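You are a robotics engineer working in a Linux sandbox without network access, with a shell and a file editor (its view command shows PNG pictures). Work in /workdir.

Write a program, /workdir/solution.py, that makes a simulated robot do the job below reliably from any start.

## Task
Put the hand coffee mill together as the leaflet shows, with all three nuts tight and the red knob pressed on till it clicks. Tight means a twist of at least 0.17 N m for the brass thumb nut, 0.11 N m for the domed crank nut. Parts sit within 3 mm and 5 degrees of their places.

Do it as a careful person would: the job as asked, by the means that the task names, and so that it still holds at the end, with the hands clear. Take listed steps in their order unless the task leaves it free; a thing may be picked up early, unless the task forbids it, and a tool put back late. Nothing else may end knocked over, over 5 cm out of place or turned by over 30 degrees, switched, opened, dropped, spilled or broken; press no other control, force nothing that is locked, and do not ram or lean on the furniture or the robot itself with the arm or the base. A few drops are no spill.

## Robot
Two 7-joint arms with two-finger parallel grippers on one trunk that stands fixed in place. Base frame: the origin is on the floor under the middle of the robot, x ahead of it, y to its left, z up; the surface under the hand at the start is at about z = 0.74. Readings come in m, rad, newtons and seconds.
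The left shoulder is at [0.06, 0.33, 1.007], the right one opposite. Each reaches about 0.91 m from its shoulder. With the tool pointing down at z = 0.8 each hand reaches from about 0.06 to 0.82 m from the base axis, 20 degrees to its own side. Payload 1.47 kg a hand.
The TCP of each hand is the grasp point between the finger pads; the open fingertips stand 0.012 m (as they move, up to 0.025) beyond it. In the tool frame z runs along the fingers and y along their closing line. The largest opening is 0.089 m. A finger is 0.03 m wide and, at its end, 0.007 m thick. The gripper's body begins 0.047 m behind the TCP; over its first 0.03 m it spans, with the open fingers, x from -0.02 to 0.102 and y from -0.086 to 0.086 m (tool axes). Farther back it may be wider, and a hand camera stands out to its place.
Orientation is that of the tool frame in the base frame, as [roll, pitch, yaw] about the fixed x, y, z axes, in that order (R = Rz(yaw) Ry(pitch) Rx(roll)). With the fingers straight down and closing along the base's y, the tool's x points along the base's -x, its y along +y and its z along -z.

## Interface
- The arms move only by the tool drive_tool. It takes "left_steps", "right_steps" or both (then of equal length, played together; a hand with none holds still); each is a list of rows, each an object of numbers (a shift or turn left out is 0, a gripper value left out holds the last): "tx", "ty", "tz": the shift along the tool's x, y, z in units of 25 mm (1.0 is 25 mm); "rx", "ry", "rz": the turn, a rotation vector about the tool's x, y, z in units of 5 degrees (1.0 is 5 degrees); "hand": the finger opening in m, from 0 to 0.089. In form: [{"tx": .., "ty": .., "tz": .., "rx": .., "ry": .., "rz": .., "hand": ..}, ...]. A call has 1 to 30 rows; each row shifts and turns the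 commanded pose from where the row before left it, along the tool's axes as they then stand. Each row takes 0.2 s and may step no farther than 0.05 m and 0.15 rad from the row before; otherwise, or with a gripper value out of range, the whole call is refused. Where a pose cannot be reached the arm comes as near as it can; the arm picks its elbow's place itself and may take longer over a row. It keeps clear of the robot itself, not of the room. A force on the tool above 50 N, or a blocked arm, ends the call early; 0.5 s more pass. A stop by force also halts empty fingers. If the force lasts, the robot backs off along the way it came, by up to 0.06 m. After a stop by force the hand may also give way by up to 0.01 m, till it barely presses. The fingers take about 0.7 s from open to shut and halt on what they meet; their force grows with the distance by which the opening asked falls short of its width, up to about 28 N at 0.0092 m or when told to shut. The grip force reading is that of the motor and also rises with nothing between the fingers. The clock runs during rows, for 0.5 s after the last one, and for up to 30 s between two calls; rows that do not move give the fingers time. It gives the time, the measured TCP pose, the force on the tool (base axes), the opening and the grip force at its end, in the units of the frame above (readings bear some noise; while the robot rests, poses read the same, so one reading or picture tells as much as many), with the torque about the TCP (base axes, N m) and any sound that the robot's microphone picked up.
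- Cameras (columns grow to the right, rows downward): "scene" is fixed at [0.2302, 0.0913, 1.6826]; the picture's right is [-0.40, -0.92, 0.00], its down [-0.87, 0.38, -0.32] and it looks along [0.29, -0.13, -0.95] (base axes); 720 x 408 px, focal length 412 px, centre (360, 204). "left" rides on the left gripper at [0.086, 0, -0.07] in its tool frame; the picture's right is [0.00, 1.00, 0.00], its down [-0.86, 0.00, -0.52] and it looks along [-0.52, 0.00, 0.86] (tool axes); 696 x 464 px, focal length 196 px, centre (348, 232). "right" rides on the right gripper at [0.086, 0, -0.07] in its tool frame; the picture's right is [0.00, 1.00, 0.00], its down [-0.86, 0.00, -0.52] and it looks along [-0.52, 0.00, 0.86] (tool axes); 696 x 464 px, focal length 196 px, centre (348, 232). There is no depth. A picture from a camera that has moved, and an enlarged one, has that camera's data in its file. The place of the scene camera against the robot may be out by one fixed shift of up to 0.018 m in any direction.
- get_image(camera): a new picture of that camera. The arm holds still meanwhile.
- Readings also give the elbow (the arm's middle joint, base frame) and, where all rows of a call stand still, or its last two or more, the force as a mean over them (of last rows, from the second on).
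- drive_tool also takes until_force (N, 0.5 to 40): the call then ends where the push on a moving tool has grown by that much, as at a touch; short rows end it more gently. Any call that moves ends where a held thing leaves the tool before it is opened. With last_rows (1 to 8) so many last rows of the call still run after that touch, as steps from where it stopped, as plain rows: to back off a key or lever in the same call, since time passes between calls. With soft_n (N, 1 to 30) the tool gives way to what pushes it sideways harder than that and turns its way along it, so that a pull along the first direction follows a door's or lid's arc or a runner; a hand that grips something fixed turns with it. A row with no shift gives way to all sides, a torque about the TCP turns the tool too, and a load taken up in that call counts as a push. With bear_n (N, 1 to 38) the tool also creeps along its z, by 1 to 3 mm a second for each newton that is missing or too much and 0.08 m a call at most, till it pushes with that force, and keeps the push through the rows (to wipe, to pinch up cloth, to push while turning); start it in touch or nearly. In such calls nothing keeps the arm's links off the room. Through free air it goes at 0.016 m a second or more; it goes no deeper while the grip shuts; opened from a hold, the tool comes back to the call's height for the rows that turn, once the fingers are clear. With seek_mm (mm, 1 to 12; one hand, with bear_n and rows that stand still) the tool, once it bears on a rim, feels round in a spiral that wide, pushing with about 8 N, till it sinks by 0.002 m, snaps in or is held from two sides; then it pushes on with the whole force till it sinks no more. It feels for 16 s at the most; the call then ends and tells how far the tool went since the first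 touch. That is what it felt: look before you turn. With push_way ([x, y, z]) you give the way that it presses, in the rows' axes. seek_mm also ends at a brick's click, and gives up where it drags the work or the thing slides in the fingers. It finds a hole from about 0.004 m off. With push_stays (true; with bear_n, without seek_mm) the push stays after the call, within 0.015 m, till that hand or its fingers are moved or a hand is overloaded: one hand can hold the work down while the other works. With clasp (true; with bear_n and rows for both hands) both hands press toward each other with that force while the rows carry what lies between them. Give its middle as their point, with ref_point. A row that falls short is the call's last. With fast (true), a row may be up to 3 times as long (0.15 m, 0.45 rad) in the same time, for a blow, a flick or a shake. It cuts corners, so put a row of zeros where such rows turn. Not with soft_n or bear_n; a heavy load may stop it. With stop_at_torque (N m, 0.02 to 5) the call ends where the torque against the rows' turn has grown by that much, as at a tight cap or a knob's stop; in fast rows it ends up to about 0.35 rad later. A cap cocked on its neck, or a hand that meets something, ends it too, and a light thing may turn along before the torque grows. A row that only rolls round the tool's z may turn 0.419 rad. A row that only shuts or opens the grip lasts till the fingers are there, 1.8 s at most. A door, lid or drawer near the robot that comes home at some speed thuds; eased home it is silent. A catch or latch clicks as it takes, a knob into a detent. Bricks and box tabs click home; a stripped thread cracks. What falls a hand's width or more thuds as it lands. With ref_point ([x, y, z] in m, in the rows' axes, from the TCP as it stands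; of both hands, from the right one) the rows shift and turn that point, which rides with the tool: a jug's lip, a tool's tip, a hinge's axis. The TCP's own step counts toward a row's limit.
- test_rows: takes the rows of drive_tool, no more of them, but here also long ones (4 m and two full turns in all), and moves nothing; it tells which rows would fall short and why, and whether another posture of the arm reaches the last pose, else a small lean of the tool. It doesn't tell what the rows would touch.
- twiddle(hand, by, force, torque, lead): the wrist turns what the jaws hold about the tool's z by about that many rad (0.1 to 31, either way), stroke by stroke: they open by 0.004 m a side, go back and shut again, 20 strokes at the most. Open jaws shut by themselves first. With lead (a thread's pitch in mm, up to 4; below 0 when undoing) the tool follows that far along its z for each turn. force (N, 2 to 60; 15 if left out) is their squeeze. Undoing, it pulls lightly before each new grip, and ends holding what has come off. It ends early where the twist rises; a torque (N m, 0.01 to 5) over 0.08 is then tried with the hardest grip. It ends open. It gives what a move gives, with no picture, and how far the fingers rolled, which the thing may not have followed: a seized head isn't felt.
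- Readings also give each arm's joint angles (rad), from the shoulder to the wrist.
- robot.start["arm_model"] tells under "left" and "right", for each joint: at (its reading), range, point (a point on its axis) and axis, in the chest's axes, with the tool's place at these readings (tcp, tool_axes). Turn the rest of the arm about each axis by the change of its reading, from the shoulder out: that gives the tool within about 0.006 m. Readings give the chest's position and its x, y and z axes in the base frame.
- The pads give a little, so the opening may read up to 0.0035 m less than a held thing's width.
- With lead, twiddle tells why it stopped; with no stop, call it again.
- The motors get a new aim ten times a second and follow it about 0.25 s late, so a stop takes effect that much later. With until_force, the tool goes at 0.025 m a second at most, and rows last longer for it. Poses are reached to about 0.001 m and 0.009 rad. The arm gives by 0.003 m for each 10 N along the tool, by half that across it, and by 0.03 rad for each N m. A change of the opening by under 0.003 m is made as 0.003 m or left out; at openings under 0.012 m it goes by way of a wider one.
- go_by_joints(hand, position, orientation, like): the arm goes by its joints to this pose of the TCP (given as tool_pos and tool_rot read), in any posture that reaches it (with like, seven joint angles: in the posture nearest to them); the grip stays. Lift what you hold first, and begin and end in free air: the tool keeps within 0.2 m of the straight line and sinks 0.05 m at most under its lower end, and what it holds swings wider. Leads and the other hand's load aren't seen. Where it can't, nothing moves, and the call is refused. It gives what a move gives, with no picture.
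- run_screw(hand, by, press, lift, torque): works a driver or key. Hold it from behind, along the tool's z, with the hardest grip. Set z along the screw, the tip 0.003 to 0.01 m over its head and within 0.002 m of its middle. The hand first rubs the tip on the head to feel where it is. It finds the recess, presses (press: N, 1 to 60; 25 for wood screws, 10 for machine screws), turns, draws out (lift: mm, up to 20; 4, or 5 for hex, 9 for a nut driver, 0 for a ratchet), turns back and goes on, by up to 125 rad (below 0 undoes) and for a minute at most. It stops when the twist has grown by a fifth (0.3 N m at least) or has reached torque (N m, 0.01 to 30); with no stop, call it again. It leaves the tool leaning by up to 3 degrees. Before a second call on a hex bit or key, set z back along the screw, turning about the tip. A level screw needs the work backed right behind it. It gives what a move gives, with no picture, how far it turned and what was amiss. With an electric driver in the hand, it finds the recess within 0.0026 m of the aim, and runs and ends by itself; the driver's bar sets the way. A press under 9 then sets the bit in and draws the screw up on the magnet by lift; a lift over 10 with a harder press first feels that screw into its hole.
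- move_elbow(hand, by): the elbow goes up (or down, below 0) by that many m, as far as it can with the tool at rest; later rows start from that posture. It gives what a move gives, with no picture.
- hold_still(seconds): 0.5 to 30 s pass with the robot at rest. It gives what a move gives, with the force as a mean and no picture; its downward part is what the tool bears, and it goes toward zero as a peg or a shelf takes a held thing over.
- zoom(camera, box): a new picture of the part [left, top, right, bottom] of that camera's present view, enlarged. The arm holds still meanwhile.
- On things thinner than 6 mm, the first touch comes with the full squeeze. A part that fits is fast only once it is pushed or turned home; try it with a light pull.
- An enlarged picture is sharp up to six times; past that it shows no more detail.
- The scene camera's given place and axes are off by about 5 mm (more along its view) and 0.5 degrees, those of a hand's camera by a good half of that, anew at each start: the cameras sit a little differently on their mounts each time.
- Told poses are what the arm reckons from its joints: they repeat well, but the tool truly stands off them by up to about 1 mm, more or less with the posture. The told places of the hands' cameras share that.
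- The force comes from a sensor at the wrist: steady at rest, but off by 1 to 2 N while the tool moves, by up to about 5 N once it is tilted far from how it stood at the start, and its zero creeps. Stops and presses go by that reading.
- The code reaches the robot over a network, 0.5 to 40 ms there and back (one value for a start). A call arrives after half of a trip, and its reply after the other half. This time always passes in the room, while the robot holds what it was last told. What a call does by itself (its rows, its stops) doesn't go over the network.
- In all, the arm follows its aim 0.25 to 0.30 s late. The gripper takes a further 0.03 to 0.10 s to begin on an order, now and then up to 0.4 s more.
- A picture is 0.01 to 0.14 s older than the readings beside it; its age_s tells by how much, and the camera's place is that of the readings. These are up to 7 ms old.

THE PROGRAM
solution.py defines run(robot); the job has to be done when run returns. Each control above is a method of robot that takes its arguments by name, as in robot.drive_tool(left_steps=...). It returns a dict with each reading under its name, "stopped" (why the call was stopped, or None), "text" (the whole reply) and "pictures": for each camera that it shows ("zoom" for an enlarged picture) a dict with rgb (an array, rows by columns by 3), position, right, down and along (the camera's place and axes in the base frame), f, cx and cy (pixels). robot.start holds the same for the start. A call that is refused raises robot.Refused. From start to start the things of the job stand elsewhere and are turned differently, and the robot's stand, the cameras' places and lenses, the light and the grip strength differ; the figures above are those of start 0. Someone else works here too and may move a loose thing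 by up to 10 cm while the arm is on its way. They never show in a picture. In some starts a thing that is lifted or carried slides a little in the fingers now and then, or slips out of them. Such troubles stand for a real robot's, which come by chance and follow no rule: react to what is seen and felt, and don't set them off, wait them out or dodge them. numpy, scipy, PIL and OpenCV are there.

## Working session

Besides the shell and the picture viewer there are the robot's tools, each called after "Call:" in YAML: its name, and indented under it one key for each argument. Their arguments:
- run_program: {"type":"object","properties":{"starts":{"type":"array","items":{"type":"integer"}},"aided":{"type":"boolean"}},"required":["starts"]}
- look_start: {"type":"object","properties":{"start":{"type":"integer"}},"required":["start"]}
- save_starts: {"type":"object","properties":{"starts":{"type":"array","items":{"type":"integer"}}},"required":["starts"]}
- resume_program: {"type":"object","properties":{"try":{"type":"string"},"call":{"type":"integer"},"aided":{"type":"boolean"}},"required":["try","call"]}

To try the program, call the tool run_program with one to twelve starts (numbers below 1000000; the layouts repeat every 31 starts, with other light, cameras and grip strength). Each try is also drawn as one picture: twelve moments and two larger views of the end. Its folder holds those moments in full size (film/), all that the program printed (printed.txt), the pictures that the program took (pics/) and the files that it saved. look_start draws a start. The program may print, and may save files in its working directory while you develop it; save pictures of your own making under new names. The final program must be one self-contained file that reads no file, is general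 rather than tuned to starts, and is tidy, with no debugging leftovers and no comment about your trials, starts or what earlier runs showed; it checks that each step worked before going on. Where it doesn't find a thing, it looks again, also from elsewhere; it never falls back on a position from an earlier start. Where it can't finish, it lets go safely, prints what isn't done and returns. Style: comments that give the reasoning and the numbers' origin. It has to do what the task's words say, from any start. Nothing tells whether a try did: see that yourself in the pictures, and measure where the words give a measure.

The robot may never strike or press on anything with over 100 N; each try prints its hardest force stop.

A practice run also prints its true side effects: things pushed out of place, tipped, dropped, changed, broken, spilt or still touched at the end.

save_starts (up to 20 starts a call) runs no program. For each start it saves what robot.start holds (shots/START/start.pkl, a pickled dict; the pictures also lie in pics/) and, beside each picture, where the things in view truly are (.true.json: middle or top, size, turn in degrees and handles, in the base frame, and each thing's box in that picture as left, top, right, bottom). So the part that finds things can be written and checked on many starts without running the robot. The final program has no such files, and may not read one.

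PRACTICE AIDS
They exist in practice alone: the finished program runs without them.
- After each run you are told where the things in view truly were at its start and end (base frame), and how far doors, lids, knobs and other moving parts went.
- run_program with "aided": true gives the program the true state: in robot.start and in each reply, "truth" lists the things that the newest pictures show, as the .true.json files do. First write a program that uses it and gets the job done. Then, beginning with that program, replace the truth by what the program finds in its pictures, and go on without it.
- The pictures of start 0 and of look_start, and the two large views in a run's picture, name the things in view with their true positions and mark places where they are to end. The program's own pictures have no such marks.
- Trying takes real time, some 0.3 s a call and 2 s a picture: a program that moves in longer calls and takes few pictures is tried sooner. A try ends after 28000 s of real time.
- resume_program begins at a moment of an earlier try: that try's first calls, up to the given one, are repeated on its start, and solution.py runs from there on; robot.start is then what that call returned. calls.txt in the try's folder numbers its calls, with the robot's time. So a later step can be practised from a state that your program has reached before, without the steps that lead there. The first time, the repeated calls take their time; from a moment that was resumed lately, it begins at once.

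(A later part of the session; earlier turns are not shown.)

```bash
cd /workdir/dev; cat p1_arm.py p2_vision.py
```

```text
"""Puts the hand coffee mill together in the order of its leaflet.

Lengths are in mm and angles in rad, in the base frame, unless a comment says otherwise.
The sizes of parts and hand were measured on enlarged, rectified camera pictures.
"""
import cv2
import numpy as np
from scipy.optimize import least_squares, linear_sum_assignment
from scipy.spatial.transform import Rotation

deg = np.radians
BENCH = 740.0                      # height of the bench top
UP = np.array([0.0, 0.0, 1.0])


class Trouble(Exception):
    """A step did not go as planned; the text says how."""


# ---------------------------------------------------------------- geometry

def spin(vector):
    """The rotation matrix of a rotation vector."""
    return Rotation.from_rotvec(vector).as_matrix()


def spin_of(matrix):
    """The rotation vector of a rotation matrix."""
    return Rotation.from_matrix(matrix).as_rotvec()


def yawed(angle):
    return spin(UP * angle)


def heading(angle):
    return np.array([np.cos(angle), np.sin(angle), 0.0])


def wrap(angle, period=2 * np.pi):
    return (angle + period / 2) % period - period / 2


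def unit(v):
    return v / np.maximum(np.linalg.norm(v, axis=-1, keepdims=True), 1e-9)


class Pose:
    """A place and an orientation; a @ b is b carried along with a."""

    def __init__(self, p, R=None):
        self.p = np.array(p, float)
        self.R = np.eye(3) if R is None else np.array(R, float)

    def __matmul__(self, other):
        return Pose(self.p + self.R @ other.p, self.R @ other.R)

    def __add__(self, shift):
        return Pose(self.p + shift, self.R)

    def __sub__(self, shift):
        return Pose(self.p - shift, self.R)

    def inverse(self):
        return Pose(-self.R.T @ self.p, self.R.T)

    def outward(self, points):
        return points @ self.R.T + self.p

    def inward(self, points):
        return (points - self.p) @ self.R

    def turned(self, vector, about):
        R = spin(vector)
        return Pose(about + R @ (self.p - about), R @ self.R)

    @property
    def yaw(self):
        return np.arctan2(self.R[1, 0], self.R[0, 0])

    @property
    def tilt(self):
        return np.arccos(np.clip(self.R[2, 2], -1, 1))


def between(a, b, share):
    return Pose(a.p + share * (b.p - a.p), spin(share * spin_of(b.R @ a.R.T)) @ a.R)


def attitude(azimuth, lean):
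    """Tool axes with the fingers leaning from straight down toward `azimuth`.

    The camera is on the upper side, so a lean lifts it clear of the work, and the
    closing line stays level, so upright parts are gripped squarely at any lean.
    """
    return yawed(azimuth) @ spin([0, -lean, 0]) @ np.diag([1.0, -1.0, -1.0])


# ---------------------------------------------------------------- the arms

CAMERA_PITCH = deg(31.13)          # the hand camera looks this far back toward the fingers
CAMERA = Pose([86, 0, -70], np.array([[0, 1, 0],
                                      [-np.cos(CAMERA_PITCH), 0, -np.sin(CAMERA_PITCH)],
                                      [-np.sin(CAMERA_PITCH), 0, np.cos(CAMERA_PITCH)]]).T)
WIDE_OPEN = 88.7


def tip_reach(width):
    """How far the fingertips stand beyond the TCP: they swing on links 54.7 mm long."""
    return 25 - 54.7 + np.sqrt(54.7 ** 2 - (width / 2 - 9.1) ** 2)


class Arm:
    """One arm: its latest readings, its kinematics and its plain moves."""

    def __init__(self, robot, side, start):
        self.robot, self.side = robot, side
        self.sign = 1 if side == "left" else -1
        self.camera = CAMERA       # in the tool frame, until it is calibrated
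        self.wood = None           # the tint that the mill's lid has in this camera
        self.load = self.held = None       # the part in the fingers, and its pose in the tool frame
        self.read(start)
        self.aim, self.idle_force = self.tool, self.force
        model, chest = start["arm_model"][side], np.array(start["chest position"])
        self.q0 = np.array(model["at"])
        self.limits = np.array(model["range"])
        self.points = (np.array(model["point"]) + chest) * 1000
        self.axes = unit(np.array(model["axis"]))
        self.tool0 = Pose((np.array(model["tcp"]) + chest) * 1000, self.tool.R)

    def read(self, reply):
        get = lambda name: np.array(reply[f"{self.side}_{name}"], float)
        self.tool = Pose(get("tool_pos") * 1000, Rotation.from_euler("xyz", get("tool_rot")).as_matrix())
        self.force, self.moment = get("contact_force"), get("moment")
        self.width, self.q = float(get("width")) * 1000, get("joint angles")
        self.stopped, self.text = reply.get("stopped"), reply.get("text", "")

    def forward(self, q):
        """Tool places, tool axes, joint points and joint axes for rows of joint angles."""
        R, t = np.tile(np.eye(3), (len(q), 1, 1)), np.zeros((len(q), 3))
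        points, axes = [], []
        for point, axis, angle in zip(self.points, self.axes, (q - self.q0).T):
            points.append(R @ point + t)
            axes.append(R @ axis)
            R = R @ spin(axis * angle[:, None])
            t = points[-1] - R @ point
        return R @ self.tool0.p + t, R @ self.tool0.R, np.stack(points, 1), np.stack(axes, 1)

    def solve(self, poses, q, rounds=40):
        """Joint angles for the poses, by damped least squares from the rows of q.

        The spare freedom keeps the elbow upright (third joint near zero). Also gives how
        well each posture serves: 0 if it misses its pose or is close to a joint's end or
        to full stretch, else the Jacobian's smallest singular value.
        """
        p, R = np.array([a.p for a in poses]), np.array([a.R for a in poses])
        q = np.array(q, float)
        for i in range(rounds + 1):
            p1, R1, points, axes = self.forward(q)
            error = np.c_[(p - p1) / 1000, 0.3 * spin_of(R @ R1.transpose(0, 2, 1))]
            J = np.concatenate([np.cross(axes, p1[:, None] - points) / 1000, 0.3 * axes], 2)
            JJ = J.transpose(0, 2, 1) @ J
            if i == rounds:
                break
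            late = i >= rounds - 6
            inverse = J @ np.linalg.inv(JJ + (1e-5 if late else 3e-4) * np.eye(6))
            bias = np.zeros_like(q)
            bias[:, 2] = 0 if late else -0.3 * q[:, 2]
            step = bias + np.einsum("nij,nj->ni", inverse, error - np.einsum("nij,ni->nj", J, bias))
            step *= np.minimum(1, 0.5 / np.maximum(np.abs(step).max(1, keepdims=True), 1e-9))
            q = np.clip(q + step, self.limits[:, 0], self.limits[:, 1])
        room = np.minimum(q - self.limits[:, 0], self.limits[:, 1] - q).min(1)
        good = (np.linalg.norm(error, axis=1) < 5e-4) & (room > 0.12) & (q[:, 3] > 0.6) & (np.abs(q[:, 2]) < 1)
        return q, good * np.sqrt(np.linalg.eigvalsh(JJ)[:, 0].clip(0))

    def postures(self, poses):
        """The best joint angles for each pose, tried from several postures of the wrist."""
        wrists = [(0, 0.8, 0), (0, 0.8, 2.3), (0, 0.8, -2.3), (1.2, 0.8, -1.2), (-1.2, 0.8, 1.2), (0, -0.7, 0)]
        seeds = []
        for pose in poses:
            x, y, _ = pose.p - 200 * pose.R[:, 2] - self.points[0]
            seeds += [(-self.sign * np.arctan2(y, x), 0.3, 0, 1.8, *wrist) for wrist in wrists]
        q, merit = self.solve([pose for pose in poses for _ in wrists], seeds)
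        rank = np.where(merit > 0, merit - 0.012 * np.abs(q[:, 4]) - 0.003 * np.abs(q[:, 6]), -1)
        best = rank.reshape(len(poses), -1).argmax(1) + len(wrists) * np.arange(len(poses))
        return q[best], merit[best]

    def drive(self, poses, hand=None, **options):
        """Leads the tool through the poses, one row each (units: 25 mm and 5 degrees)."""
        rows = []
        for last, pose in zip([self.aim] + poses, poses):
            step = last.inverse() @ pose
            values = np.r_[step.p / 25, spin_of(step.R) / deg(5)].round(6)
            rows.append(dict(zip(("tx", "ty", "tz", "rx", "ry", "rz"), map(float, values))))
        if hand is not None:
            rows[0]["hand"] = min(hand, WIDE_OPEN) / 1000
        self.read(self.robot.drive_tool(**{self.side + "_steps": rows}, **options))
        # Rows count from the commanded pose. A stop leaves that on the rows' way, as far as the tool got.
        if {"bear_n", "soft_n"} & set(options) or "is now the measured one" in self.text:
            self.aim = self.tool
        elif self.stopped:
            way = [between(a, b, k) for a, b in zip([self.aim] + poses, poses) for k in np.linspace(0, 1, 21)]
            self.aim = min(way, key=lambda pose: np.linalg.norm(np.r_[pose.p - self.tool.p, 60 * (pose.R - self.tool.R).ravel()]))
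        else:
            self.aim = poses[-1]
        # Some calls shift it unseen. The joints follow to 0.5 mm and 6 mrad, and give under a
        # push; any larger gap is taken to be such a shift.
        give = max(np.linalg.norm(self.force - self.idle_force) - 1.2, 0)
        shift, turn = self.tool.p - self.aim.p, spin_of(self.tool.R @ self.aim.R.T)
        shift -= shift.clip(-0.5 - give, 0.5 + give)
        turn -= turn.clip(-0.006 - 0.003 * give, 0.006 + 0.003 * give)
        self.aim = self.aim.turned(turn, self.aim.p) + shift

    def move(self, goal, step=35.0, **options):
        """Goes straight to the goal in rows of at most `step`; a stop ends the move."""
        gap = self.aim.inverse() @ goal
        n = int(max(np.linalg.norm(gap.p) / step - 1e-6, np.linalg.norm(spin_of(gap.R)) / 0.13)) + 1
        poses = [between(self.aim, goal, k / n) for k in range(1, n + 1)]
        for i in range(0, n, 30):
            self.drive(poses[i:i + 30], **options)
            if self.stopped:
                break

    def swing(self, goal, q):
        angles = Rotation.from_matrix(goal.R).as_euler("xyz")
        self.read(self.robot.go_by_joints(hand=self.side, position=(goal.p / 1000).tolist(),
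                                          orientation=angles.tolist(), like=list(map(float, q))))
        self.aim, self.idle_force = self.tool if self.stopped else goal, self.force

    def grip(self, width):
        self.drive([self.aim], hand=width)

    def picture(self, box):
        return View(self.robot.zoom(camera=self.side, box=box)["pictures"]["zoom"], self)

    def look(self, centre, radius):
        """An enlarged picture that holds a ball of this radius round `centre`."""
        x, y, z = (self.tool @ self.camera).inward(np.asarray(centre, float))
        half = int(np.clip(196 * radius * (x * x + y * y + z * z) / max(z, 20) ** 3, 39, 232))
        u = int(np.clip(348 + 196 * x / z, 1.5 * half, 696 - 1.5 * half))
        v = int(np.clip(232 + 196 * y / z, half, 464 - half))
        return self.picture([max(0, u - 3 * half // 2), v - half, min(696, u + 3 * half // 2), v + half])


# ---------------------------------------------------------------- pictures

def hand_blocks(width):
    """The hand as boxes (low corner, high corner) in the tool frame, fingers first."""
    h, tip = width / 2, tip_reach(width)
    finger = [((-15.5, h, tip - 18), (15.5, h + 7, tip + 1)),
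              ((-15.5, h, tip - 38), (15.5, h + 12, tip - 18)),
              ((-19, h, tip - 52), (19, h + 22, tip - 38)),
              ((-19, h, -80), (19, h + 42, tip - 52))]
    mirrored = [((a[0], -b[1], a[2]), (b[0], -a[1], b[2])) for a, b in finger]
    body = [((-31, -53, -90), (31, 53, -47)), ((-38, -50, -150), (38, 50, -90)),
            ((-72, -28, -128), (-38, 28, -78))]
    return np.array(finger + mirrored + body, float)


class View:
    """A picture of a hand camera, with the place of the hand as it was taken."""

    def __init__(self, picture, arm):
        self.rgb, self.f = picture["rgb"], picture["f"]
        self.centre = np.array([picture["cx"], picture["cy"]]) - 0.5     # pixel indices
        self.tool, self.width, self.eye, self.wood = arm.tool, arm.width, arm.tool @ arm.camera, arm.wood
        self.screens = []          # solids that hide what lies behind them
        # In the logarithm an edge is as strong in the arm's shadow as in full light.
        self.log = cv2.GaussianBlur(np.log(self.rgb.astype(np.float32) + 12), (0, 0), 0.9)

    def project(self, points, eye=None):
        v = (eye or self.eye).inward(points)
        return self.centre + self.f * v[..., :2] / np.maximum(v[..., 2:], 1)

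    def sample(self, uv, image=None):
        uv = uv.astype(np.float32)
        return cv2.remap(self.log if image is None else image, uv[..., 0], uv[..., 1],
                         cv2.INTER_LINEAR, borderMode=cv2.BORDER_REPLICATE)

    def shows(self, points):
        """Which points lie in the picture and not behind the hand."""
        uv = self.project(points)
        seen = ((uv > 4) & (uv < np.array(self.rgb.shape[1::-1]) - 5)).all(1)
        eye = self.tool.inward(self.eye.p)
        ray = self.tool.inward(points) - eye + 1e-6
        for low, high in hand_blocks(self.width + 1)[:9]:
            a, b = (low - [1, 0, 0] - eye) / ray, (high + [1, 0, 1] - eye) / ray
            enter, leave = np.minimum(a, b).max(1), np.maximum(a, b).min(1)
            seen &= (enter > leave) | (enter > 1) | (leave < 0)
        for solid in self.screens:
            sight = self.eye.p + unit(points - self.eye.p)[:, None] * np.arange(60, 170, 3)[:, None]
            seen &= solid.distance(sight).min(1) > 1
        return seen

    def normals(self, points, tangents, eye=None):
        """Pixels of edge points, and the unit normals of the edges there."""
        uv = self.project(points, eye)
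        along = unit(self.project(points + 0.05 * tangents, eye) - uv)
        return uv, np.c_[-along[:, 1], along[:, 0]]

    def nearest_edges(self, uv, normals, reach, rising=False):
        """Offset (pixels) and strength of the best edge within `reach` along each normal."""
        steps = np.arange(-int(2 * reach) - 2, int(2 * reach) + 3) / 2
        cut = self.sample(uv[:, None] + steps[None, :, None] * normals[:, None])
        slope = cut[:, 2:] - cut[:, :-2]
        slope = slope.mean(2).clip(0) if rising else np.sqrt((slope ** 2).mean(2))
        peak = (slope[:, 1:-1] >= slope[:, :-2]) & (slope[:, 1:-1] > slope[:, 2:])
        # Near edges are preferred, so that a strong neighbour does not draw the model off.
        k = (np.sqrt(slope[:, 1:-1]) * peak * np.exp(-0.7 * (steps[2:-2] / reach) ** 2)).argmax(1)
        i = np.arange(len(uv))
        before, at, after = slope[i, k], slope[i, k + 1], slope[i, k + 2]
        shift = (0.25 * (before - after) / np.minimum(before - 2 * at + after, -1e-6)).clip(-0.5, 0.5)
        return steps[k + 2] + shift, at * peak[i, k]

    def tint(self, points):
        """The median colour at the points, as logarithms: red to green, green to blue, brightness."""
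        colours = self.sample(self.project(points)[None])[0]
        return np.median(np.c_[-np.diff(colours), colours.mean(1)], 0)


def edge_field(image, blur, floor):
    """The gradient with its angle doubled, so that it is the same for light-to-dark and dark-to-light.

    Its length tends to 1 for slopes above `floor` (per pixel).
    """
    smooth, mean = cv2.GaussianBlur(image, (0, 0), blur), np.full((1, 3), 1 / 3)
    gx, gy = cv2.Sobel(smooth, -1, 1, 0, scale=1 / 8), cv2.Sobel(smooth, -1, 0, 1, scale=1 / 8)
    a, b = cv2.transform(gx * gx - gy * gy, mean), cv2.transform(2 * gx * gy, mean)
    size = cv2.magnitude(a, b) + floor ** 2
    return a / size, b / size


def robust_step(J, residuals, weights, scale, pull, widths):
    """One Gauss-Newton step with Cauchy weights and a prior that pulls by `pull`."""
    w = weights / (1 + (residuals / scale) ** 2)
    prior = 1 / np.square(widths)
    return np.linalg.solve(J.T @ (J * w[:, None]) + np.diag(prior), J.T @ (w * residuals) + prior * pull)


# ---------------------------------------------------------------- camera calibration

def finger_outline(width):
    """Points, tangents and outward directions on the edges that the hand shows its camera."""
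    h, tip = width / 2, tip_reach(width)
    lines = [((15, h + 2.8, tip), (15, h + 6.2, tip), (0, 0, 1), 6),                # tip
             ((15, h + 7, tip - 1.5), (15, h + 7, tip - 15.5), (0, 1, 0), 12),      # back, thin part
             ((15, h + 11.55, tip - 20), (15, h + 11.55, tip - 32), (0, 1, 0), 12),  # back, thick part
             ((9, h, tip + 1.2), (-9, h, tip + 1.2), (0, -1, 0), 12),               # end of the pad
             ((-15.5, h, tip - 5), (-15.5, h, tip - 30), (0, -1, 0), 14)]           # far side of the pad
    if width < 60:
        lines.append(((15, h + 9, tip - 18), (15, h + 10.8, tip - 18), (0, 0, 1), 6))   # step in the back
    if width < 30:
        lines.append(((29.9, h + 4, -47), (29.9, h + 14, -47), (-1, 0, 0), 16))     # rim of the white body
    rows = [np.c_[np.linspace(a, b, n), np.tile(unit(np.subtract(b, a)), (n, 1)), np.tile(out, (n, 1))]
            for a, b, out, n in lines]
    rows = np.vstack(rows)
    rows = np.vstack([rows, rows * np.tile([1, -1, 1], 3)])
    return rows[:, :3], rows[:, 3:6], rows[:, 6:]


def camera_from_fingers(views):
    """The camera's true pose in the tool frame, and the share of finger edges that agree.

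    The mount is off by several mm, far more than the fits allow. The black fingers stand at
    known places in the tool frame, right where parts are held, so they make the best gauge.
    """
    outlines = [finger_outline(view.width) for view in views]
    mount = lambda x: Pose(CAMERA.p + CAMERA.R @ x[:3], CAMERA.R @ spin(x[3:]))

    # A first guess: the shift that puts dark just inside the outline and light just outside.
    shifts = np.mgrid[-9:9.1:0.6, -9:9.1:0.6, -12:12.1:2].reshape(3, -1).T
    score = np.zeros(len(shifts))
    for view, (points, _, out) in zip(views, outlines):
        grey = cv2.GaussianBlur(view.log.mean(2), (0, 0), 2)
        keep = points[:, 2] > -40
        light, dark = (view.sample(view.project(side[None] - (shifts @ CAMERA.R.T)[:, None], CAMERA), grey)
                       for side in ((points + 0.8 * out)[keep], (points - 0.8 * out)[keep]))
        score += (light - dark).clip(-0.3, 0.3).sum(1)
    x = np.r_[shifts[score.argmax()], 0, 0, 0]

    nudges = np.diag([0.01] * 3 + [1e-4] * 3)
    for reach in (10, 10, 7, 5, 4, 3, 3, 2, 2):
        J, offsets, weights = [], [], []
        for view, (points, tangents, out) in zip(views, outlines):
            uv, n = view.normals(points, tangents, mount(x))
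            n *= np.sign(((view.project(points + 0.1 * out, mount(x)) - uv) * n).sum(1))[:, None]
            offset, strength = view.nearest_edges(uv, n, reach, rising=True)
            J.append(np.array([((view.project(points, mount(x + d)) - uv) * n).sum(1) / d.sum() for d in nudges]).T)
            offsets.append(offset)
            weights.append(strength > 0.04)
        offsets, weights = np.concatenate(offsets), np.concatenate(weights)
        x += robust_step(np.vstack(J), offsets, weights, reach / 3, -x, [4, 4, 8, 0.01, 0.01, 0.01])
    return mount(x), np.mean(weights & (np.abs(offsets) < 0.8))


def camera_from_parallax(camera, tools, sights):
    """Refines a camera by where it saw the middle of the mill's lid from several tool poses.

    The fingers leave open a slide along the line of sight and a tilt about their tips.
    Gives the camera and the largest disagreement that remains.
    """
    tips = np.array([0, 0, 15.0])
    mount = lambda x: camera.turned(camera.R @ [x[0], x[1], 0], tips) + x[2] * unit(camera.p - tips)

    def errors(x):
        places = np.array([(tool @ mount(x)).outward(sight) for tool, sight in zip(tools, sights)])
        return np.r_[(places - places.mean(0))[:, :2].ravel(), (places[:, 2] - BENCH - LID) / 2]

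    best = least_squares(errors, np.zeros(3), loss="soft_l1", f_scale=0.4)
    return mount(best.x), np.abs(best.fun).max()


# ---------------------------------------------------------------- shapes and their fitting

class Turned:
    """A turned piece: a closed profile of (radius, height) about an upright axis at `at`.

    `rims` are the corners whose circles show as edges; `flanks` are the corners from which a
    straight side runs to the next corner and shows as an outline.
    """

    def __init__(self, profile, rims, flanks=(), at=(0, 0, 0)):
        self.profile, self.rims, self.flanks = np.array(profile, float), rims, flanks
        self.at = np.array(at, float)
        self.low = self.profile[:, 1].min()
        cells = np.round((self.profile - [0, self.low]) * 10).astype(np.int32)
        solid = np.zeros(cells.max(0)[::-1] + 4, np.uint8)
        cv2.fillPoly(solid, [cells + [0, 1]], 1)
        self.solid = cv2.erode(solid, np.ones((3, 3), np.uint8)) > 0      # cells of 0.1 mm

    def holds(self, points):
        d = points - self.at
        i = np.round((d[..., 2] - self.low) * 10 + 1).astype(int).clip(0, self.solid.shape[0] - 1)
        j = np.round(np.hypot(d[..., 0], d[..., 1]) * 10).astype(int).clip(0, self.solid.shape[1] - 1)
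        return self.solid[i, j]

    def edges(self, eye):
        eye = eye - self.at
        points, tangents = [np.zeros((0, 3))], [np.zeros((0, 3))]
        for r, z in self.profile[list(self.rims)]:
            a = np.linspace(0, 2 * np.pi, int(np.clip(5 * r, 24, 90)), endpoint=False)
            points.append(np.c_[r * np.cos(a), r * np.sin(a), np.full_like(a, z)])
            tangents.append(np.c_[-np.sin(a), np.cos(a), np.zeros_like(a)])
        for k in self.flanks:
            (r0, z0), (r1, z1) = self.profile[k], self.profile[k + 1]
            # The outline lies where the surface's normal is square to the line of sight.
            cosine = (r0 + (eye[2] - z0) * (r1 - r0) / (z1 - z0)) / max(np.hypot(*eye[:2]), 1e-6)
            if abs(cosine) < 0.9:
                for a in np.arctan2(eye[1], eye[0]) + np.arccos(cosine) * np.array([1, -1]):
                    ends = r0 * heading(a) + z0 * UP, r1 * heading(a) + z1 * UP
                    line = np.linspace(*ends, int(np.clip(abs(z1 - z0), 6, 30)))[1:-1]
                    points.append(line)
                    tangents.append(np.tile(unit(ends[1] - ends[0]), (len(line), 1)))
        return np.vstack(points) + self.at, np.vstack(tangents)


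class Block:
    """A box-shaped piece that hides what lies behind or in it."""

    def __init__(self, low, high):
        self.low, self.high = np.array(low) + 0.15, np.array(high) - 0.15

    def holds(self, points):
        return ((points > self.low) & (points < self.high)).all(-1)

    def edges(self, eye):
        return np.zeros((0, 3)), np.zeros((0, 3))


class Lines:
    """Straight edges, each given by its two ends."""

    def __init__(self, *lines):
        runs = [np.linspace(a, b, int(np.clip(np.linalg.norm(np.subtract(a, b)) / 2, 6, 30)))[1:-1] for a, b in lines]
        self.points = np.vstack(runs)
        self.tangents = np.vstack([np.tile(unit(run[-1] - run[0]), (len(run), 1)) for run in runs])

    def holds(self, points):
        return np.zeros(points.shape[:-1], bool)

    def edges(self, eye):
        return self.points, self.tangents


class Moved:
    """A piece of another shape, at that shape's pose."""

    def __init__(self, piece, pose):
        self.piece, self.pose = piece, pose

    def holds(self, points):
        return self.piece.holds(self.pose.inward(points))

    def edges(self, eye):
        points, tangents = self.piece.edges(self.pose.inward(eye))
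        return self.pose.outward(points), tangents @ self.pose.R.T


def visible_edges(shape, eye):
    """The edge points of a shape (a list of pieces) that an eye sees, all in the shape's frame."""
    points, tangents = map(np.vstack, zip(*(piece.edges(eye) for piece in shape)))
    sight = points[:, None] + unit(eye - points)[:, None] * np.geomspace(0.6, 130, 70)[:, None]
    free = ~np.any([piece.holds(sight).any(1) for piece in shape], 0)
    return points[free], tangents[free]


def edges_in(view, shape, pose):
    points, tangents = visible_edges(shape, pose.inward(view.eye.p))
    points, tangents = pose.outward(points), tangents @ pose.R.T
    seen = view.shows(points)
    return points[seen], tangents[seen]


def slide_search(view, shape, pose, axes, reach):
    """The shift along two axes, up to `reach`, that lays the shape's edges best on the picture's."""
    points, tangents = edges_in(view, shape, pose)
    if len(points) < 12:
        return np.zeros(3)
    pitch = max(0.4, reach / 22)
    scale = view.f / view.eye.inward(points)[:, 2].mean()             # pixels per mm
    blur = max(0.7 * pitch * scale, 0.8)
    field = np.dstack(edge_field(view.log, blur, 0.03 / blur))
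    uv, n = view.normals(points, tangents)
    doubled = np.c_[n[:, 0] ** 2 - n[:, 1] ** 2, 2 * n[:, 0] * n[:, 1]]
    ticks = np.arange(-reach, reach + 1e-6, pitch)
    shifts = np.stack(np.meshgrid(ticks, ticks), -1).reshape(-1, 2) @ axes
    score = (view.sample(view.project(points + shifts[:, None]), field) * doubled).sum(2).mean(1)
    return shifts[(score - 0.03 * np.linalg.norm(shifts, axis=1) / reach).argmax()]


def fit(views, shape, pose, widths, search=0.0, frame=np.eye(3), pivot=(0, 0, 0), first=1.2):
    """The pose that lays the shape's edges on those in the pictures, and the share that agree.

    `widths` tells how far the pose may be off: three shifts along and three turns about the
    columns of `frame`, the turns round the shape's point `pivot`. With `search`, the shifts
    along the first two columns are tried out that far to begin with.
    """
    if search:
        pose = pose + slide_search(views[-1], shape, pose, frame.T[:2], search)
    widths, moved, support = np.maximum(widths, 1e-6), np.zeros(6), 0.0
    for reach in np.r_[first, first, np.geomspace(first, 0.3, 6), 0.3]:
        about = pose.outward(np.array(pivot, float))
        J, offsets, weights = [], [], []
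        for view in views:
            points, tangents = edges_in(view, shape, pose)
            if len(points) < 12:
                continue
            scale = view.f / view.eye.inward(points)[:, 2].mean()
            uv, n = view.normals(points, tangents)
            offset, strength = view.nearest_edges(uv, n, max(reach * scale, 1.5))
            motions = [np.tile(axis, (len(points), 1)) for axis in frame.T]
            motions += [np.cross(axis, points - about) for axis in frame.T]
            J.append(np.array([((view.project(points + 1e-3 * m) - uv) * n).sum(1) for m in motions]).T * 1e3 / scale)
            offsets.append(offset / scale)
            weights.append(np.clip(strength / 0.02 - 0.5, 0, 1))
        if not J:
            return pose, 0.0
        J, offsets, weights = np.vstack(J), np.concatenate(offsets), np.concatenate(weights)
        # Neighbouring points share their errors, so all together count as good to 0.04 mm.
        x = robust_step(J, offsets, weights / (0.04 ** 2 * len(offsets) / 2), reach / 2.5, -moved, widths)
        moved += x
        pose = pose.turned(frame @ x[3:], about) + frame @ x[:3]
        support = np.mean(weights * (np.abs(offsets) < max(0.2, 0.8 / scale)))
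    return pose, support
```

```bash
cd /workdir/dev; cat p3_parts.py p4_room.py p5_find.py
```

```text
# ---------------------------------------------------------------- the mill and its parts
# Each shape has its origin at the middle of its underside, standing as it is fitted. The mill's
# frame is on the bench under the middle of its pocket, x away from the robot.

PLATE, LID, HALF_BOX = 11.5, 85.0, 63.0      # top of the iron plate, top and half width of the box
POCKET_DEPTH, SPINDLE_FOOT = 12.0, 56.0
STUDS = np.array([[-49.4, 49.4, 0], [49.4, -49.4, 0]])
STUD_TOP, EAR, EAR_SPAN = 103.0, 6.5, 69.8
CRANK_LENGTH = 80.0


def stud(at):
    return Turned([(0, LID), (3, LID), (2.8, STUD_TOP - 2), (2.05, STUD_TOP), (0, STUD_TOP)], [3], [1], at)


def square(half, z, cut=4):
    a = half - cut
    return [((s * half, -a, z), (s * half, a, z)) for s in (1, -1)] + [((-a, s * half, z), (a, s * half, z)) for s in (1, -1)]


BOX = [Lines(*square(HALF_BOX, LID - 0.5)), Block((-63, -63, 0), (63, 63, 54)),
       Turned([(22.55, LID - 0.5), (22.55, LID - 12), (17.5, LID - 12), (17.5, 54), (60, 54), (60, LID - 0.5)], [0]),
       *map(stud, STUDS)]
RING = [Turned([(15.55, 0), (21.95, 0), (21.95, 23.4), (21.4, 24), (17.9, 24)], [0, 2, 4])]
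SPINDLE = [Turned([(0, 0), (14.2, 0), (14.2, 18), (7, 42), (6.05, 42), (6.05, 103), (5.4, 103), (5.4, 114), (3.8, 114),
                   (3.8, 125), (3, 128), (0, 128)], [2, 3, 5, 10], [2, 4, 8])]
REST = [Turned([(0, 0), (30, 0), (30, 12), (22, 12), (22, 26), (15, 26), (15, 12), (0, 12)], [2, 4, 5])]
HOPPER = [Turned([(23, 0), (29.85, 0), (29.85, 49.5), (26.35, 50)], [2, 3], [1]),
          Turned([(8.42, 40), (12.45, 40), (12.45, 49.7), (8.42, 49.7)], [2, 3]),
          Lines(*[((s * 32, t * 10.1, EAR), (s * 68, t * 10.1, EAR)) for s in (1, -1) for t in (1, -1)]),
          *[Turned([(4, 0), (10.1, 0), (10.1, EAR), (4, EAR)], [3], at=(s * EAR_SPAN, 0, 0)) for s in (1, -1)]]
THUMB_NUT = [Turned([(3.2, 0), (8, 0), (8, 8), (12.2, 8), (12.2, 18.2), (11.6, 19), (3.35, 19)], [3, 4, 6], [3])]
BUSH = [Turned([(6.35, 0), (8, 0), (8, 8.5), (12, 8.5), (12, 22), (11, 23), (6.35, 23)], [3, 4, 6], [3])]
COVER = [Turned([(12.6, 1.5), (13.5, 0), (29.85, 0), (29.85, 10), (29, 11), (13.5, 11), (12.6, 10)], [0, 3, 6], [2])]
COLLAR = [Turned([(6.25, 0), (15.55, 0), (15.55, 9.7), (7.3, 10), (6.25, 9.2)], [0, 1, 2, 3])]
DOMED_NUT = [Turned([(0, 0), (9, 0), (9, 5), (12.1, 5), (12.1, 17.5), (7.4, 23), (0, 23)], [3, 4, 5], [3])]
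KNOB = [Turned([(3, 0), (9, 0), (9, 17), (14, 22), (14, 33), (9, 38), (0, 38), (0, 16), (3, 16)],
               [1, 3, 4, 5], [1, 2, 3, 4])]
# The crank's origin is under its hexagonal hole; its x runs toward the knob's pin.
HEXAGON = [6.45 * heading(k * np.pi / 3) + 10 * UP for k in range(7)]
CRANK = [Turned([(5.6, 0), (12.45, 0), (12.45, 10), (5.6, 10)], [1, 2]),
         Turned([(0, 0), (9.55, 0), (9.55, 10), (3, 10), (3, 26), (2, 27), (0, 27)], [1, 2, 5], [3], (CRANK_LENGTH, 0, 0)),
         Block((9, -6, 3), (CRANK_LENGTH, 6, 10.3)),
         Lines(*[((13, s * 6, 10), (CRANK_LENGTH - 9, s * 6, 10)) for s in (1, -1)], *zip(HEXAGON, HEXAGON[1:]))]
# The drawer's origin is where tray and front meet; its x runs the way that it slides in.
TRAY, TRAY_HALF, TRAY_HIGH = 86.0, 27.5, 31.0
DRAWER = [Block((-8, -32.5, 0), (0, 32.5, 39)),
          Lines(*[((3, s * y, TRAY_HIGH), (TRAY - 3, s * y, TRAY_HIGH)) for s in (1, -1) for y in (TRAY_HALF, 24)],
                *[((x, -24, TRAY_HIGH), (x, 24, TRAY_HIGH)) for x in (TRAY, TRAY - 3.5)],
                *[((x, -31, 38.5), (x, 31, 38.5)) for x in (0, -8)],
                *[((-8, s * 32.5, 38.5), (0, s * 32.5, 38.5)) for s in (1, -1)])]


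# ---------------------------------------------------------------- room for the hands

class Solid:
    """Room to keep out of: a box between two corners, or the upright cylinder that fills it."""

    def __init__(self, low, high, rounded=False, frame=Pose([0, 0, 0])):
        self.half, self.pose = np.subtract(high, low) / 2, frame @ Pose(np.add(high, low) / 2)
        self.rounded = rounded

    def at(self, frame):
        return Solid(-self.half, self.half, self.rounded, frame @ self.pose)

    def distance(self, points):
        d = np.abs(self.pose.inward(points))
        if self.rounded:
            d = np.stack([np.hypot(d[..., 0], d[..., 1]), d[..., 2]], -1) - self.half[1:]
        else:
            d = d - self.half
        return np.linalg.norm(d.clip(0), axis=-1) + d.max(-1).clip(None, 0)

    def skin(self, spacing=10):
        """Points all over the surface."""
        ticks = [np.linspace(-h, h, int(2 * h / spacing) + 2) for h in self.half]
        points = np.stack(np.meshgrid(*ticks), -1).reshape(-1, 3)
        points = points[(np.abs(points) > self.half - 1e-6).any(1)]
        if self.rounded:
            points[:, :2] = unit(points[:, :2]) * np.abs(points[:, :2]).max(1, keepdims=True)
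        return self.pose.outward(points)


def post(radius, top, x=0.0, y=0.0):
    return Solid((x - radius, y - radius, 0), (x + radius, y + radius, top), rounded=True)


# The fittings of the workplace, in the mill's frame.
LEAFLETS = Pose([122, 0, 0], spin([0, deg(31), 0]))       # they lean back from a line behind the mill
FITTINGS = [*[Solid((0, a, 0), (170, b, 310), frame=LEAFLETS) for a, b in ((-800, -319), (-197, 226), (312, 760))],
            post(76, 24, -135, -360),                                                   # tower stand
            *[post(8, 235, x, y) for x, y in ((-77, -360), (-163, -311), (-163, -410))],    # and its rods
            post(36, 14, 17, -367), *[post(24, 14, x, y) for x, y in ((66, -367), (-7, -326), (-7, -408))],
            Solid((-400, -800, 0), (110, -450, 180)),                                   # its loose parts
            *[post(23, 13, x, 284) for x in (-171, -95, -19)], post(28, 10, 65, 279),   # valve handwheels, seal
            Solid((-230, 330, 0), (110, 760, 65))]                                      # valve manifold
MILL_HULL = [Solid((-94, -76, 0), (74, 76, PLATE)), Solid((-63, -63, 0), (63, 63, LID)),
             *[post(3, STUD_TOP, x, y) for x, y, _ in STUDS]]


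def hand_solids(width):
    """The hand with its camera, in the tool frame."""
    return [Solid(*block) for block in hand_blocks(width)] + [Solid((31, -25, -100), (103, 25, -47))]


def hand_points(width):
    """Points on the hand, and the margin that each needs: least at the tips, which are known best."""
    points = np.vstack([solid.skin() for solid in hand_solids(width)])
    return points, np.interp(points[:, 2], [-90, -47, 5], [8, 3, 0])


LINK = 58.0                        # radius of balls that enclose the arm's links


def link_points(arm, q):
    """Middles of such balls from the shoulder to the hand, for rows of joint angles."""
    p, R, joints, _ = arm.forward(q)
    chain = np.concatenate([joints[:, [1, 2, 3, 4, 6]], (p - 175 * R[:, :, 2])[:, None]], 1)
    share = np.linspace(0, 1, 7)[:, None]
    return (chain[:, :-1, None] * (1 - share) + chain[:, 1:, None] * share).reshape(len(q), -1, 3)


def clearance(arm, q, width, solids, load=None):
    """How far the arm, its hand and its load (points in the tool frame) stay from the solids.

    The bench counts only where it is touched, since the fingertips work just above it.
    """
    p, R, _, _ = arm.forward(q)
    points, margins = hand_points(width)
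    if load is not None:
        points, margins = np.vstack([points, load]), np.r_[margins, np.zeros(len(load))]
    hand, links = points @ R.transpose(0, 2, 1) + p[:, None], link_points(arm, q)
    low = np.minimum((hand[..., 2] - margins).min(1), links[..., 2].min(1) - LINK) - BENCH
    room = np.where(low < -0.5, low, 40.0)
    for solid in solids:
        room = np.minimum(room, solid.distance(links).min(1) - LINK)
        near = solid.distance(p - 50 * R[:, :, 2]) < 170
        if near.any():
            room[near] = np.minimum(room[near], (solid.distance(hand[near]) - margins).min(1))
    return room


def rate(arm, poses, width, solids, way):
    """The cost (infinite where it cannot be done) and the joint angles of working at each tool pose.

    The tool comes in a straight line from the pose shifted by `way`.
    """
    q, merit = arm.postures(poses)
    q_out, merit_out = arm.solve([pose + way for pose in poses], q, rounds=16)
    merit = np.minimum(merit, merit_out)
    room = np.where(merit > 0.03, 40.0, 0)
    for share in (0, 0.15, 0.4, 1):
        left = room > 1
        if left.any():
            room[left] = np.minimum(room[left], clearance(arm, (q + share * (q_out - q))[left], width, solids))
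    # Little room and a posture near a singular one both count against a pose.
    cost = 12 / room.clip(1, 25) + 0.1 / merit.clip(0.03, 0.09) + 0.15 * np.abs(q[:, 4]) + 0.1 * np.abs(q[:, 6])
    return np.where(room > 1, cost, np.inf), q_out


# ---------------------------------------------------------------- kinds of parts and how they are held

class Kind:
    """A kind of part: its shape, the room that it takes, and how the fingers may hold it.

    They close to `width` on the upright line through `spot`, and their tips reach down to the
    height `floor`, all in the part's frame. `bearings` are the directions that the tool may
    have there, and `folds` is the number of turned positions that look and serve alike.
    """

    def __init__(self, name, shape, tint, hull, width=0, floor=0, spot=(0, 0), bite=(-5, 5), bearings=(0,), folds=24):
        self.name, self.shape, self.tint, self.hull, self.width, self.floor = name, shape, tint, hull, width, floor
        self.spot, self.bite, self.bearings, self.folds = spot, bite, deg(bearings), folds
        self.skin = np.vstack([solid.skin() for solid in hull])
        low, high = self.skin.min(0), self.skin.max(0)
        self.middle = (low + high) / 2
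        self.radius = np.linalg.norm(self.skin - self.middle, axis=1).max()
        points = np.random.default_rng(0).uniform(low, high, (5000, 3))
        self.flesh = points[np.any([piece.holds(points) for piece in shape], 0)][:200]     # where its colour shows
        self.opening = width + 10

    def hold(self, bearing, lean):
        """The tool's pose in the part's frame. The line runs `bite` = (across, back) from the pad's tip."""
        R, tip = attitude(bearing, lean), tip_reach(self.width)
        p = np.array([*self.spot, 0]) - R @ [self.bite[0], 0, tip - self.bite[1]]
        p[2] = self.floor - min((R @ [x, 0, tip + 1])[2] for x in (-15.5, 15.5))
        return Pose(p, R)

    def alike(self, pose):
        """The poses that look the same; of a lying part only those that keep the closing line level."""
        folds = self.folds if abs(pose.R[2, 2]) > 0.7 else min(self.folds, 2)
        return [pose @ Pose([0, 0, 0], yawed(2 * np.pi * k / folds)) for k in range(folds)]


# Tints are taken against the mill's wooden lid, which cancels the light's and the camera's cast.
WOOD, BRASS, RED, BLUE = (0, 0, 0), (-0.07, 0.6, 0), (0.72, -0.3, -0.1), (-0.7, -0.83, 0.1)
WHITE, STEEL, IRON = (-0.32, -0.32, 0.9), (-0.31, -0.25, 0.35), (-0.31, -0.35, -0.3)

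# Floors: 1.5 clears the bench; ring and bush sink into their seats by 12 and 8.5; the spindle is
# held by its shaft, and the hopper above the studs that come up through its ears.
drawer = Kind("drawer", DRAWER, WOOD, [Solid((0, -28, 0), (TRAY, 28, TRAY_HIGH)), Solid((-8, -33, 0), (0, 33, 39)),
                                 Solid((-26, -8, 11), (-8, 8, 28))],
              65, 6, spot=(-4, 0), bite=(0, 12), bearings=(0, 180), folds=1)
ring = Kind("ring burr", RING, STEEL, [post(22, 24)], 44, 13.5)
spindle = Kind("spindle", SPINDLE, STEEL, [post(14, 42), post(6, 128)], 12, 58, bite=(3, 8))
hopper = Kind("hopper", HOPPER, BLUE, [post(29, 50), Solid((-81, -10, 0), (81, 10, EAR))],
              58, 27, bite=(0, 6), bearings=range(0, 180, 15), folds=2)
thumb_nut = Kind("thumb nut", THUMB_NUT, BRASS, [post(12.1, 19)], 24.2, 4)
bush = Kind("bush", BUSH, WHITE, [post(12, 23)], 24, 10)
cover = Kind("cover", COVER, WOOD, [post(30, 11)], 60, 1.5)
collar = Kind("collar", COLLAR, BRASS, [post(16, 10)], 31.6, 1.5)
crank = Kind("crank", CRANK, IRON, [post(12.4, 10), Solid((0, -6, 0), (CRANK_LENGTH, 6, 10)),
                              post(9.6, 10, CRANK_LENGTH), post(3, 27, CRANK_LENGTH)],
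             24.8, 1.5, bearings=(-30, -15, 0, 15, 30, 150, 165, 180, 195, 210), folds=1)
domed_nut = Kind("domed nut", DOMED_NUT, BRASS, [post(12.1, 23)], 24.2, 3)
knob = Kind("knob", KNOB, RED, [post(14, 38)], 28, 12, bite=(0, 8))
rest = Kind("spindle's rest", REST, (-0.05, 0.1, 0.35), [post(30, 12), post(22, 26)])
box = Kind("box", BOX, WOOD, MILL_HULL, folds=1)


class Part:
    def __init__(self, kind, pose):
        self.kind, self.pose, self.fitted = kind, pose, False

    @property
    def middle(self):
        return self.pose.outward(self.kind.middle)

    def solids(self):
        return [solid.at(self.pose) for solid in self.kind.hull]


# ---------------------------------------------------------------- finding things on the bench

class Chart:
    """A picture taken from above, laid flat at any height, in which shapes are sought by their edges."""

    def __init__(self, view):
        self.view, self.fields = view, {}
        h, w = view.rgb.shape[:2]
        rays = np.c_[(np.array([[0, 0], [w, 0], [0, h], [w, h]]) - view.centre) / view.f, np.ones(4)] @ view.eye.R.T
        corners = view.eye.p + rays * (BENCH - view.eye.p[2]) / np.minimum(rays[:, 2:], -0.5)
        self.low, self.high = corners.min(0)[:2], corners.max(0)[:2]

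    def field(self, z, pitch):
        """The edge field of the level plane at height z: columns along x, rows along y."""
        if (z, pitch) not in self.fields:
            view = self.view
            lens = np.array([[view.f, 0, view.centre[0]], [0, view.f, view.centre[1]], [0, 0, 1]])
            warp = lens @ view.eye.R.T @ np.array([[pitch, 0, 0], [0, pitch, 0], [*self.low, z] - view.eye.p]).T
            flat = cv2.warpPerspective(view.log, warp, ((self.high - self.low) / pitch).astype(int),
                                       flags=cv2.INTER_LINEAR | cv2.WARP_INVERSE_MAP, borderMode=cv2.BORDER_REPLICATE)
            self.fields[z, pitch] = edge_field(flat, 0.7, 0.05)
        return self.fields[z, pitch]

    def matches(self, kind, stance, turns):
        """Scores and poses, best first, where the kind's edges match; `stance` is turned by up to `turns`."""
        points, tangents = visible_edges(kind.shape, stance.inward(stance.outward(kind.middle) + 400 * UP))
        stance = stance - stance.outward(kind.middle) * [1, 1, 0]
        points, tangents = stance.outward(points), tangents @ stance.R.T
        keep = np.flatnonzero(np.abs(tangents[:, 2]) < 0.7)
        keep = keep[::len(keep) // 80 + 1]
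        points, slopes = points[keep], np.arctan2(tangents[keep, 1], tangents[keep, 0])
        pitch = 2.0 if kind.radius > 45 else 1.1
        radius = np.hypot(*points[:, :2].T).max() / pitch
        rim = int(radius) + 2
        w, h = ((self.high - self.low) / pitch).astype(int) - 2 * rim
        best, best_yaw = np.zeros((2, h, w), np.float32)
        for yaw in np.arange(-turns, turns + 1e-6, 1.6 / radius):       # the outermost edge moves by 1.6 cells a step
            cells = np.round((points @ yawed(yaw).T)[:, :2] / pitch).astype(int) + rim
            score = np.zeros_like(best)
            for (i, j), z, angle in zip(cells, points[:, 2], 2 * (slopes + yaw) + np.pi):
                for channel, weight in zip(self.field(3 * round(z / 3), pitch), (np.cos(angle), np.sin(angle))):
                    cv2.scaleAdd(channel[j:j + h, i:i + w], weight / len(points), score, score)
            best_yaw[score > best] = yaw
            best = np.maximum(best, score)
        peaks = np.argwhere((best == cv2.dilate(best, np.ones((7, 7)))) & (best > 0.2))
        for j, i in sorted(peaks, key=lambda peak: -best[tuple(peak)]):
            yield best[j, i], Pose([*(self.low + (np.array([i, j]) + rim) * pitch), 0], yawed(best_yaw[j, i])) @ stance

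    def sightings(self, kind, stance, free):
        """Scores (0 to 1) and poses of the likeliest places of a kind, among those that `free` allows.

        A place counts by its edge match, by its colour, and by how much of the shape fits there.
        """
        turns = np.pi / kind.folds if kind.folds <= 2 else np.pi * (abs(stance.R[2, 2]) < 0.7)
        found = []
        for match, pose in self.matches(kind, stance, turns):
            middle = pose.outward(kind.middle)
            colour = likeness(self.view, kind, pose) if free(middle) else 0
            if colour > 0.3:
                tries = [pose, pose.turned(np.pi * UP, middle)] if turns > 3 else [pose]     # the ends may be swapped
                pose, support = max((fit([self.view], kind.shape, pose, [3, 3, 0, 0, 0, 0.1 * (turns > 0)], first=2.5,
                                         pivot=kind.middle) for pose in tries), key=lambda result: result[1])
                found.append((colour * np.sqrt(match * support), pose))
            if len(found) == 5 or found and match < 0.7 * found[0][0]:
                break
        return found


def likeness(view, kind, pose):
    """How well the colour at this pose suits the kind, from 0 to 1. Shadows make brightness a weak sign."""
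    points = pose.outward(kind.flesh)
    seen = view.shows(points)
    if seen.mean() < 0.6:
        return 0.0
    return np.exp(-np.square((view.tint(points[seen]) - view.wood - kind.tint) / [0.25, 0.3, 1.1]).sum())


def stance_of(kind):
    """How a kind is laid out: the knob on its side, all else as it is fitted."""
    return Pose([0, 0, BENCH + 14], spin([0, -np.pi / 2, 0])) if kind is knob else Pose([0, 0, BENCH])


def identify(views, kinds, free):
    """The poses of the wanted kinds (None where one is not seen), such that no place is used twice."""
    places, table = [], []
    for view in views:
        chart = Chart(view)
        for kind in dict.fromkeys(kinds):
            for score, pose in chart.sightings(kind, stance_of(kind), free):
                middle = pose.outward(kind.middle)[:2]
                k = next((k for k, place in enumerate(places) if np.linalg.norm(place - middle) < 15), len(places))
                if k == len(places):
                    places.append(middle)
                    table.append({})
                table[k][kind] = max(table[k].get(kind, (0, None)), (score, pose), key=lambda entry: entry[0])
    scores = np.array([[row.get(kind, (0,))[0] for row in table] for kind in kinds]).reshape(len(kinds), -1)
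    poses = [None] * len(kinds)
    for i, k in zip(*linear_sum_assignment(-scores)):
        if scores[i, k] > 0.33:
            poses[i] = table[k][kinds[i]][1]
    identify.last = scores, places  # DEV
    return poses
```

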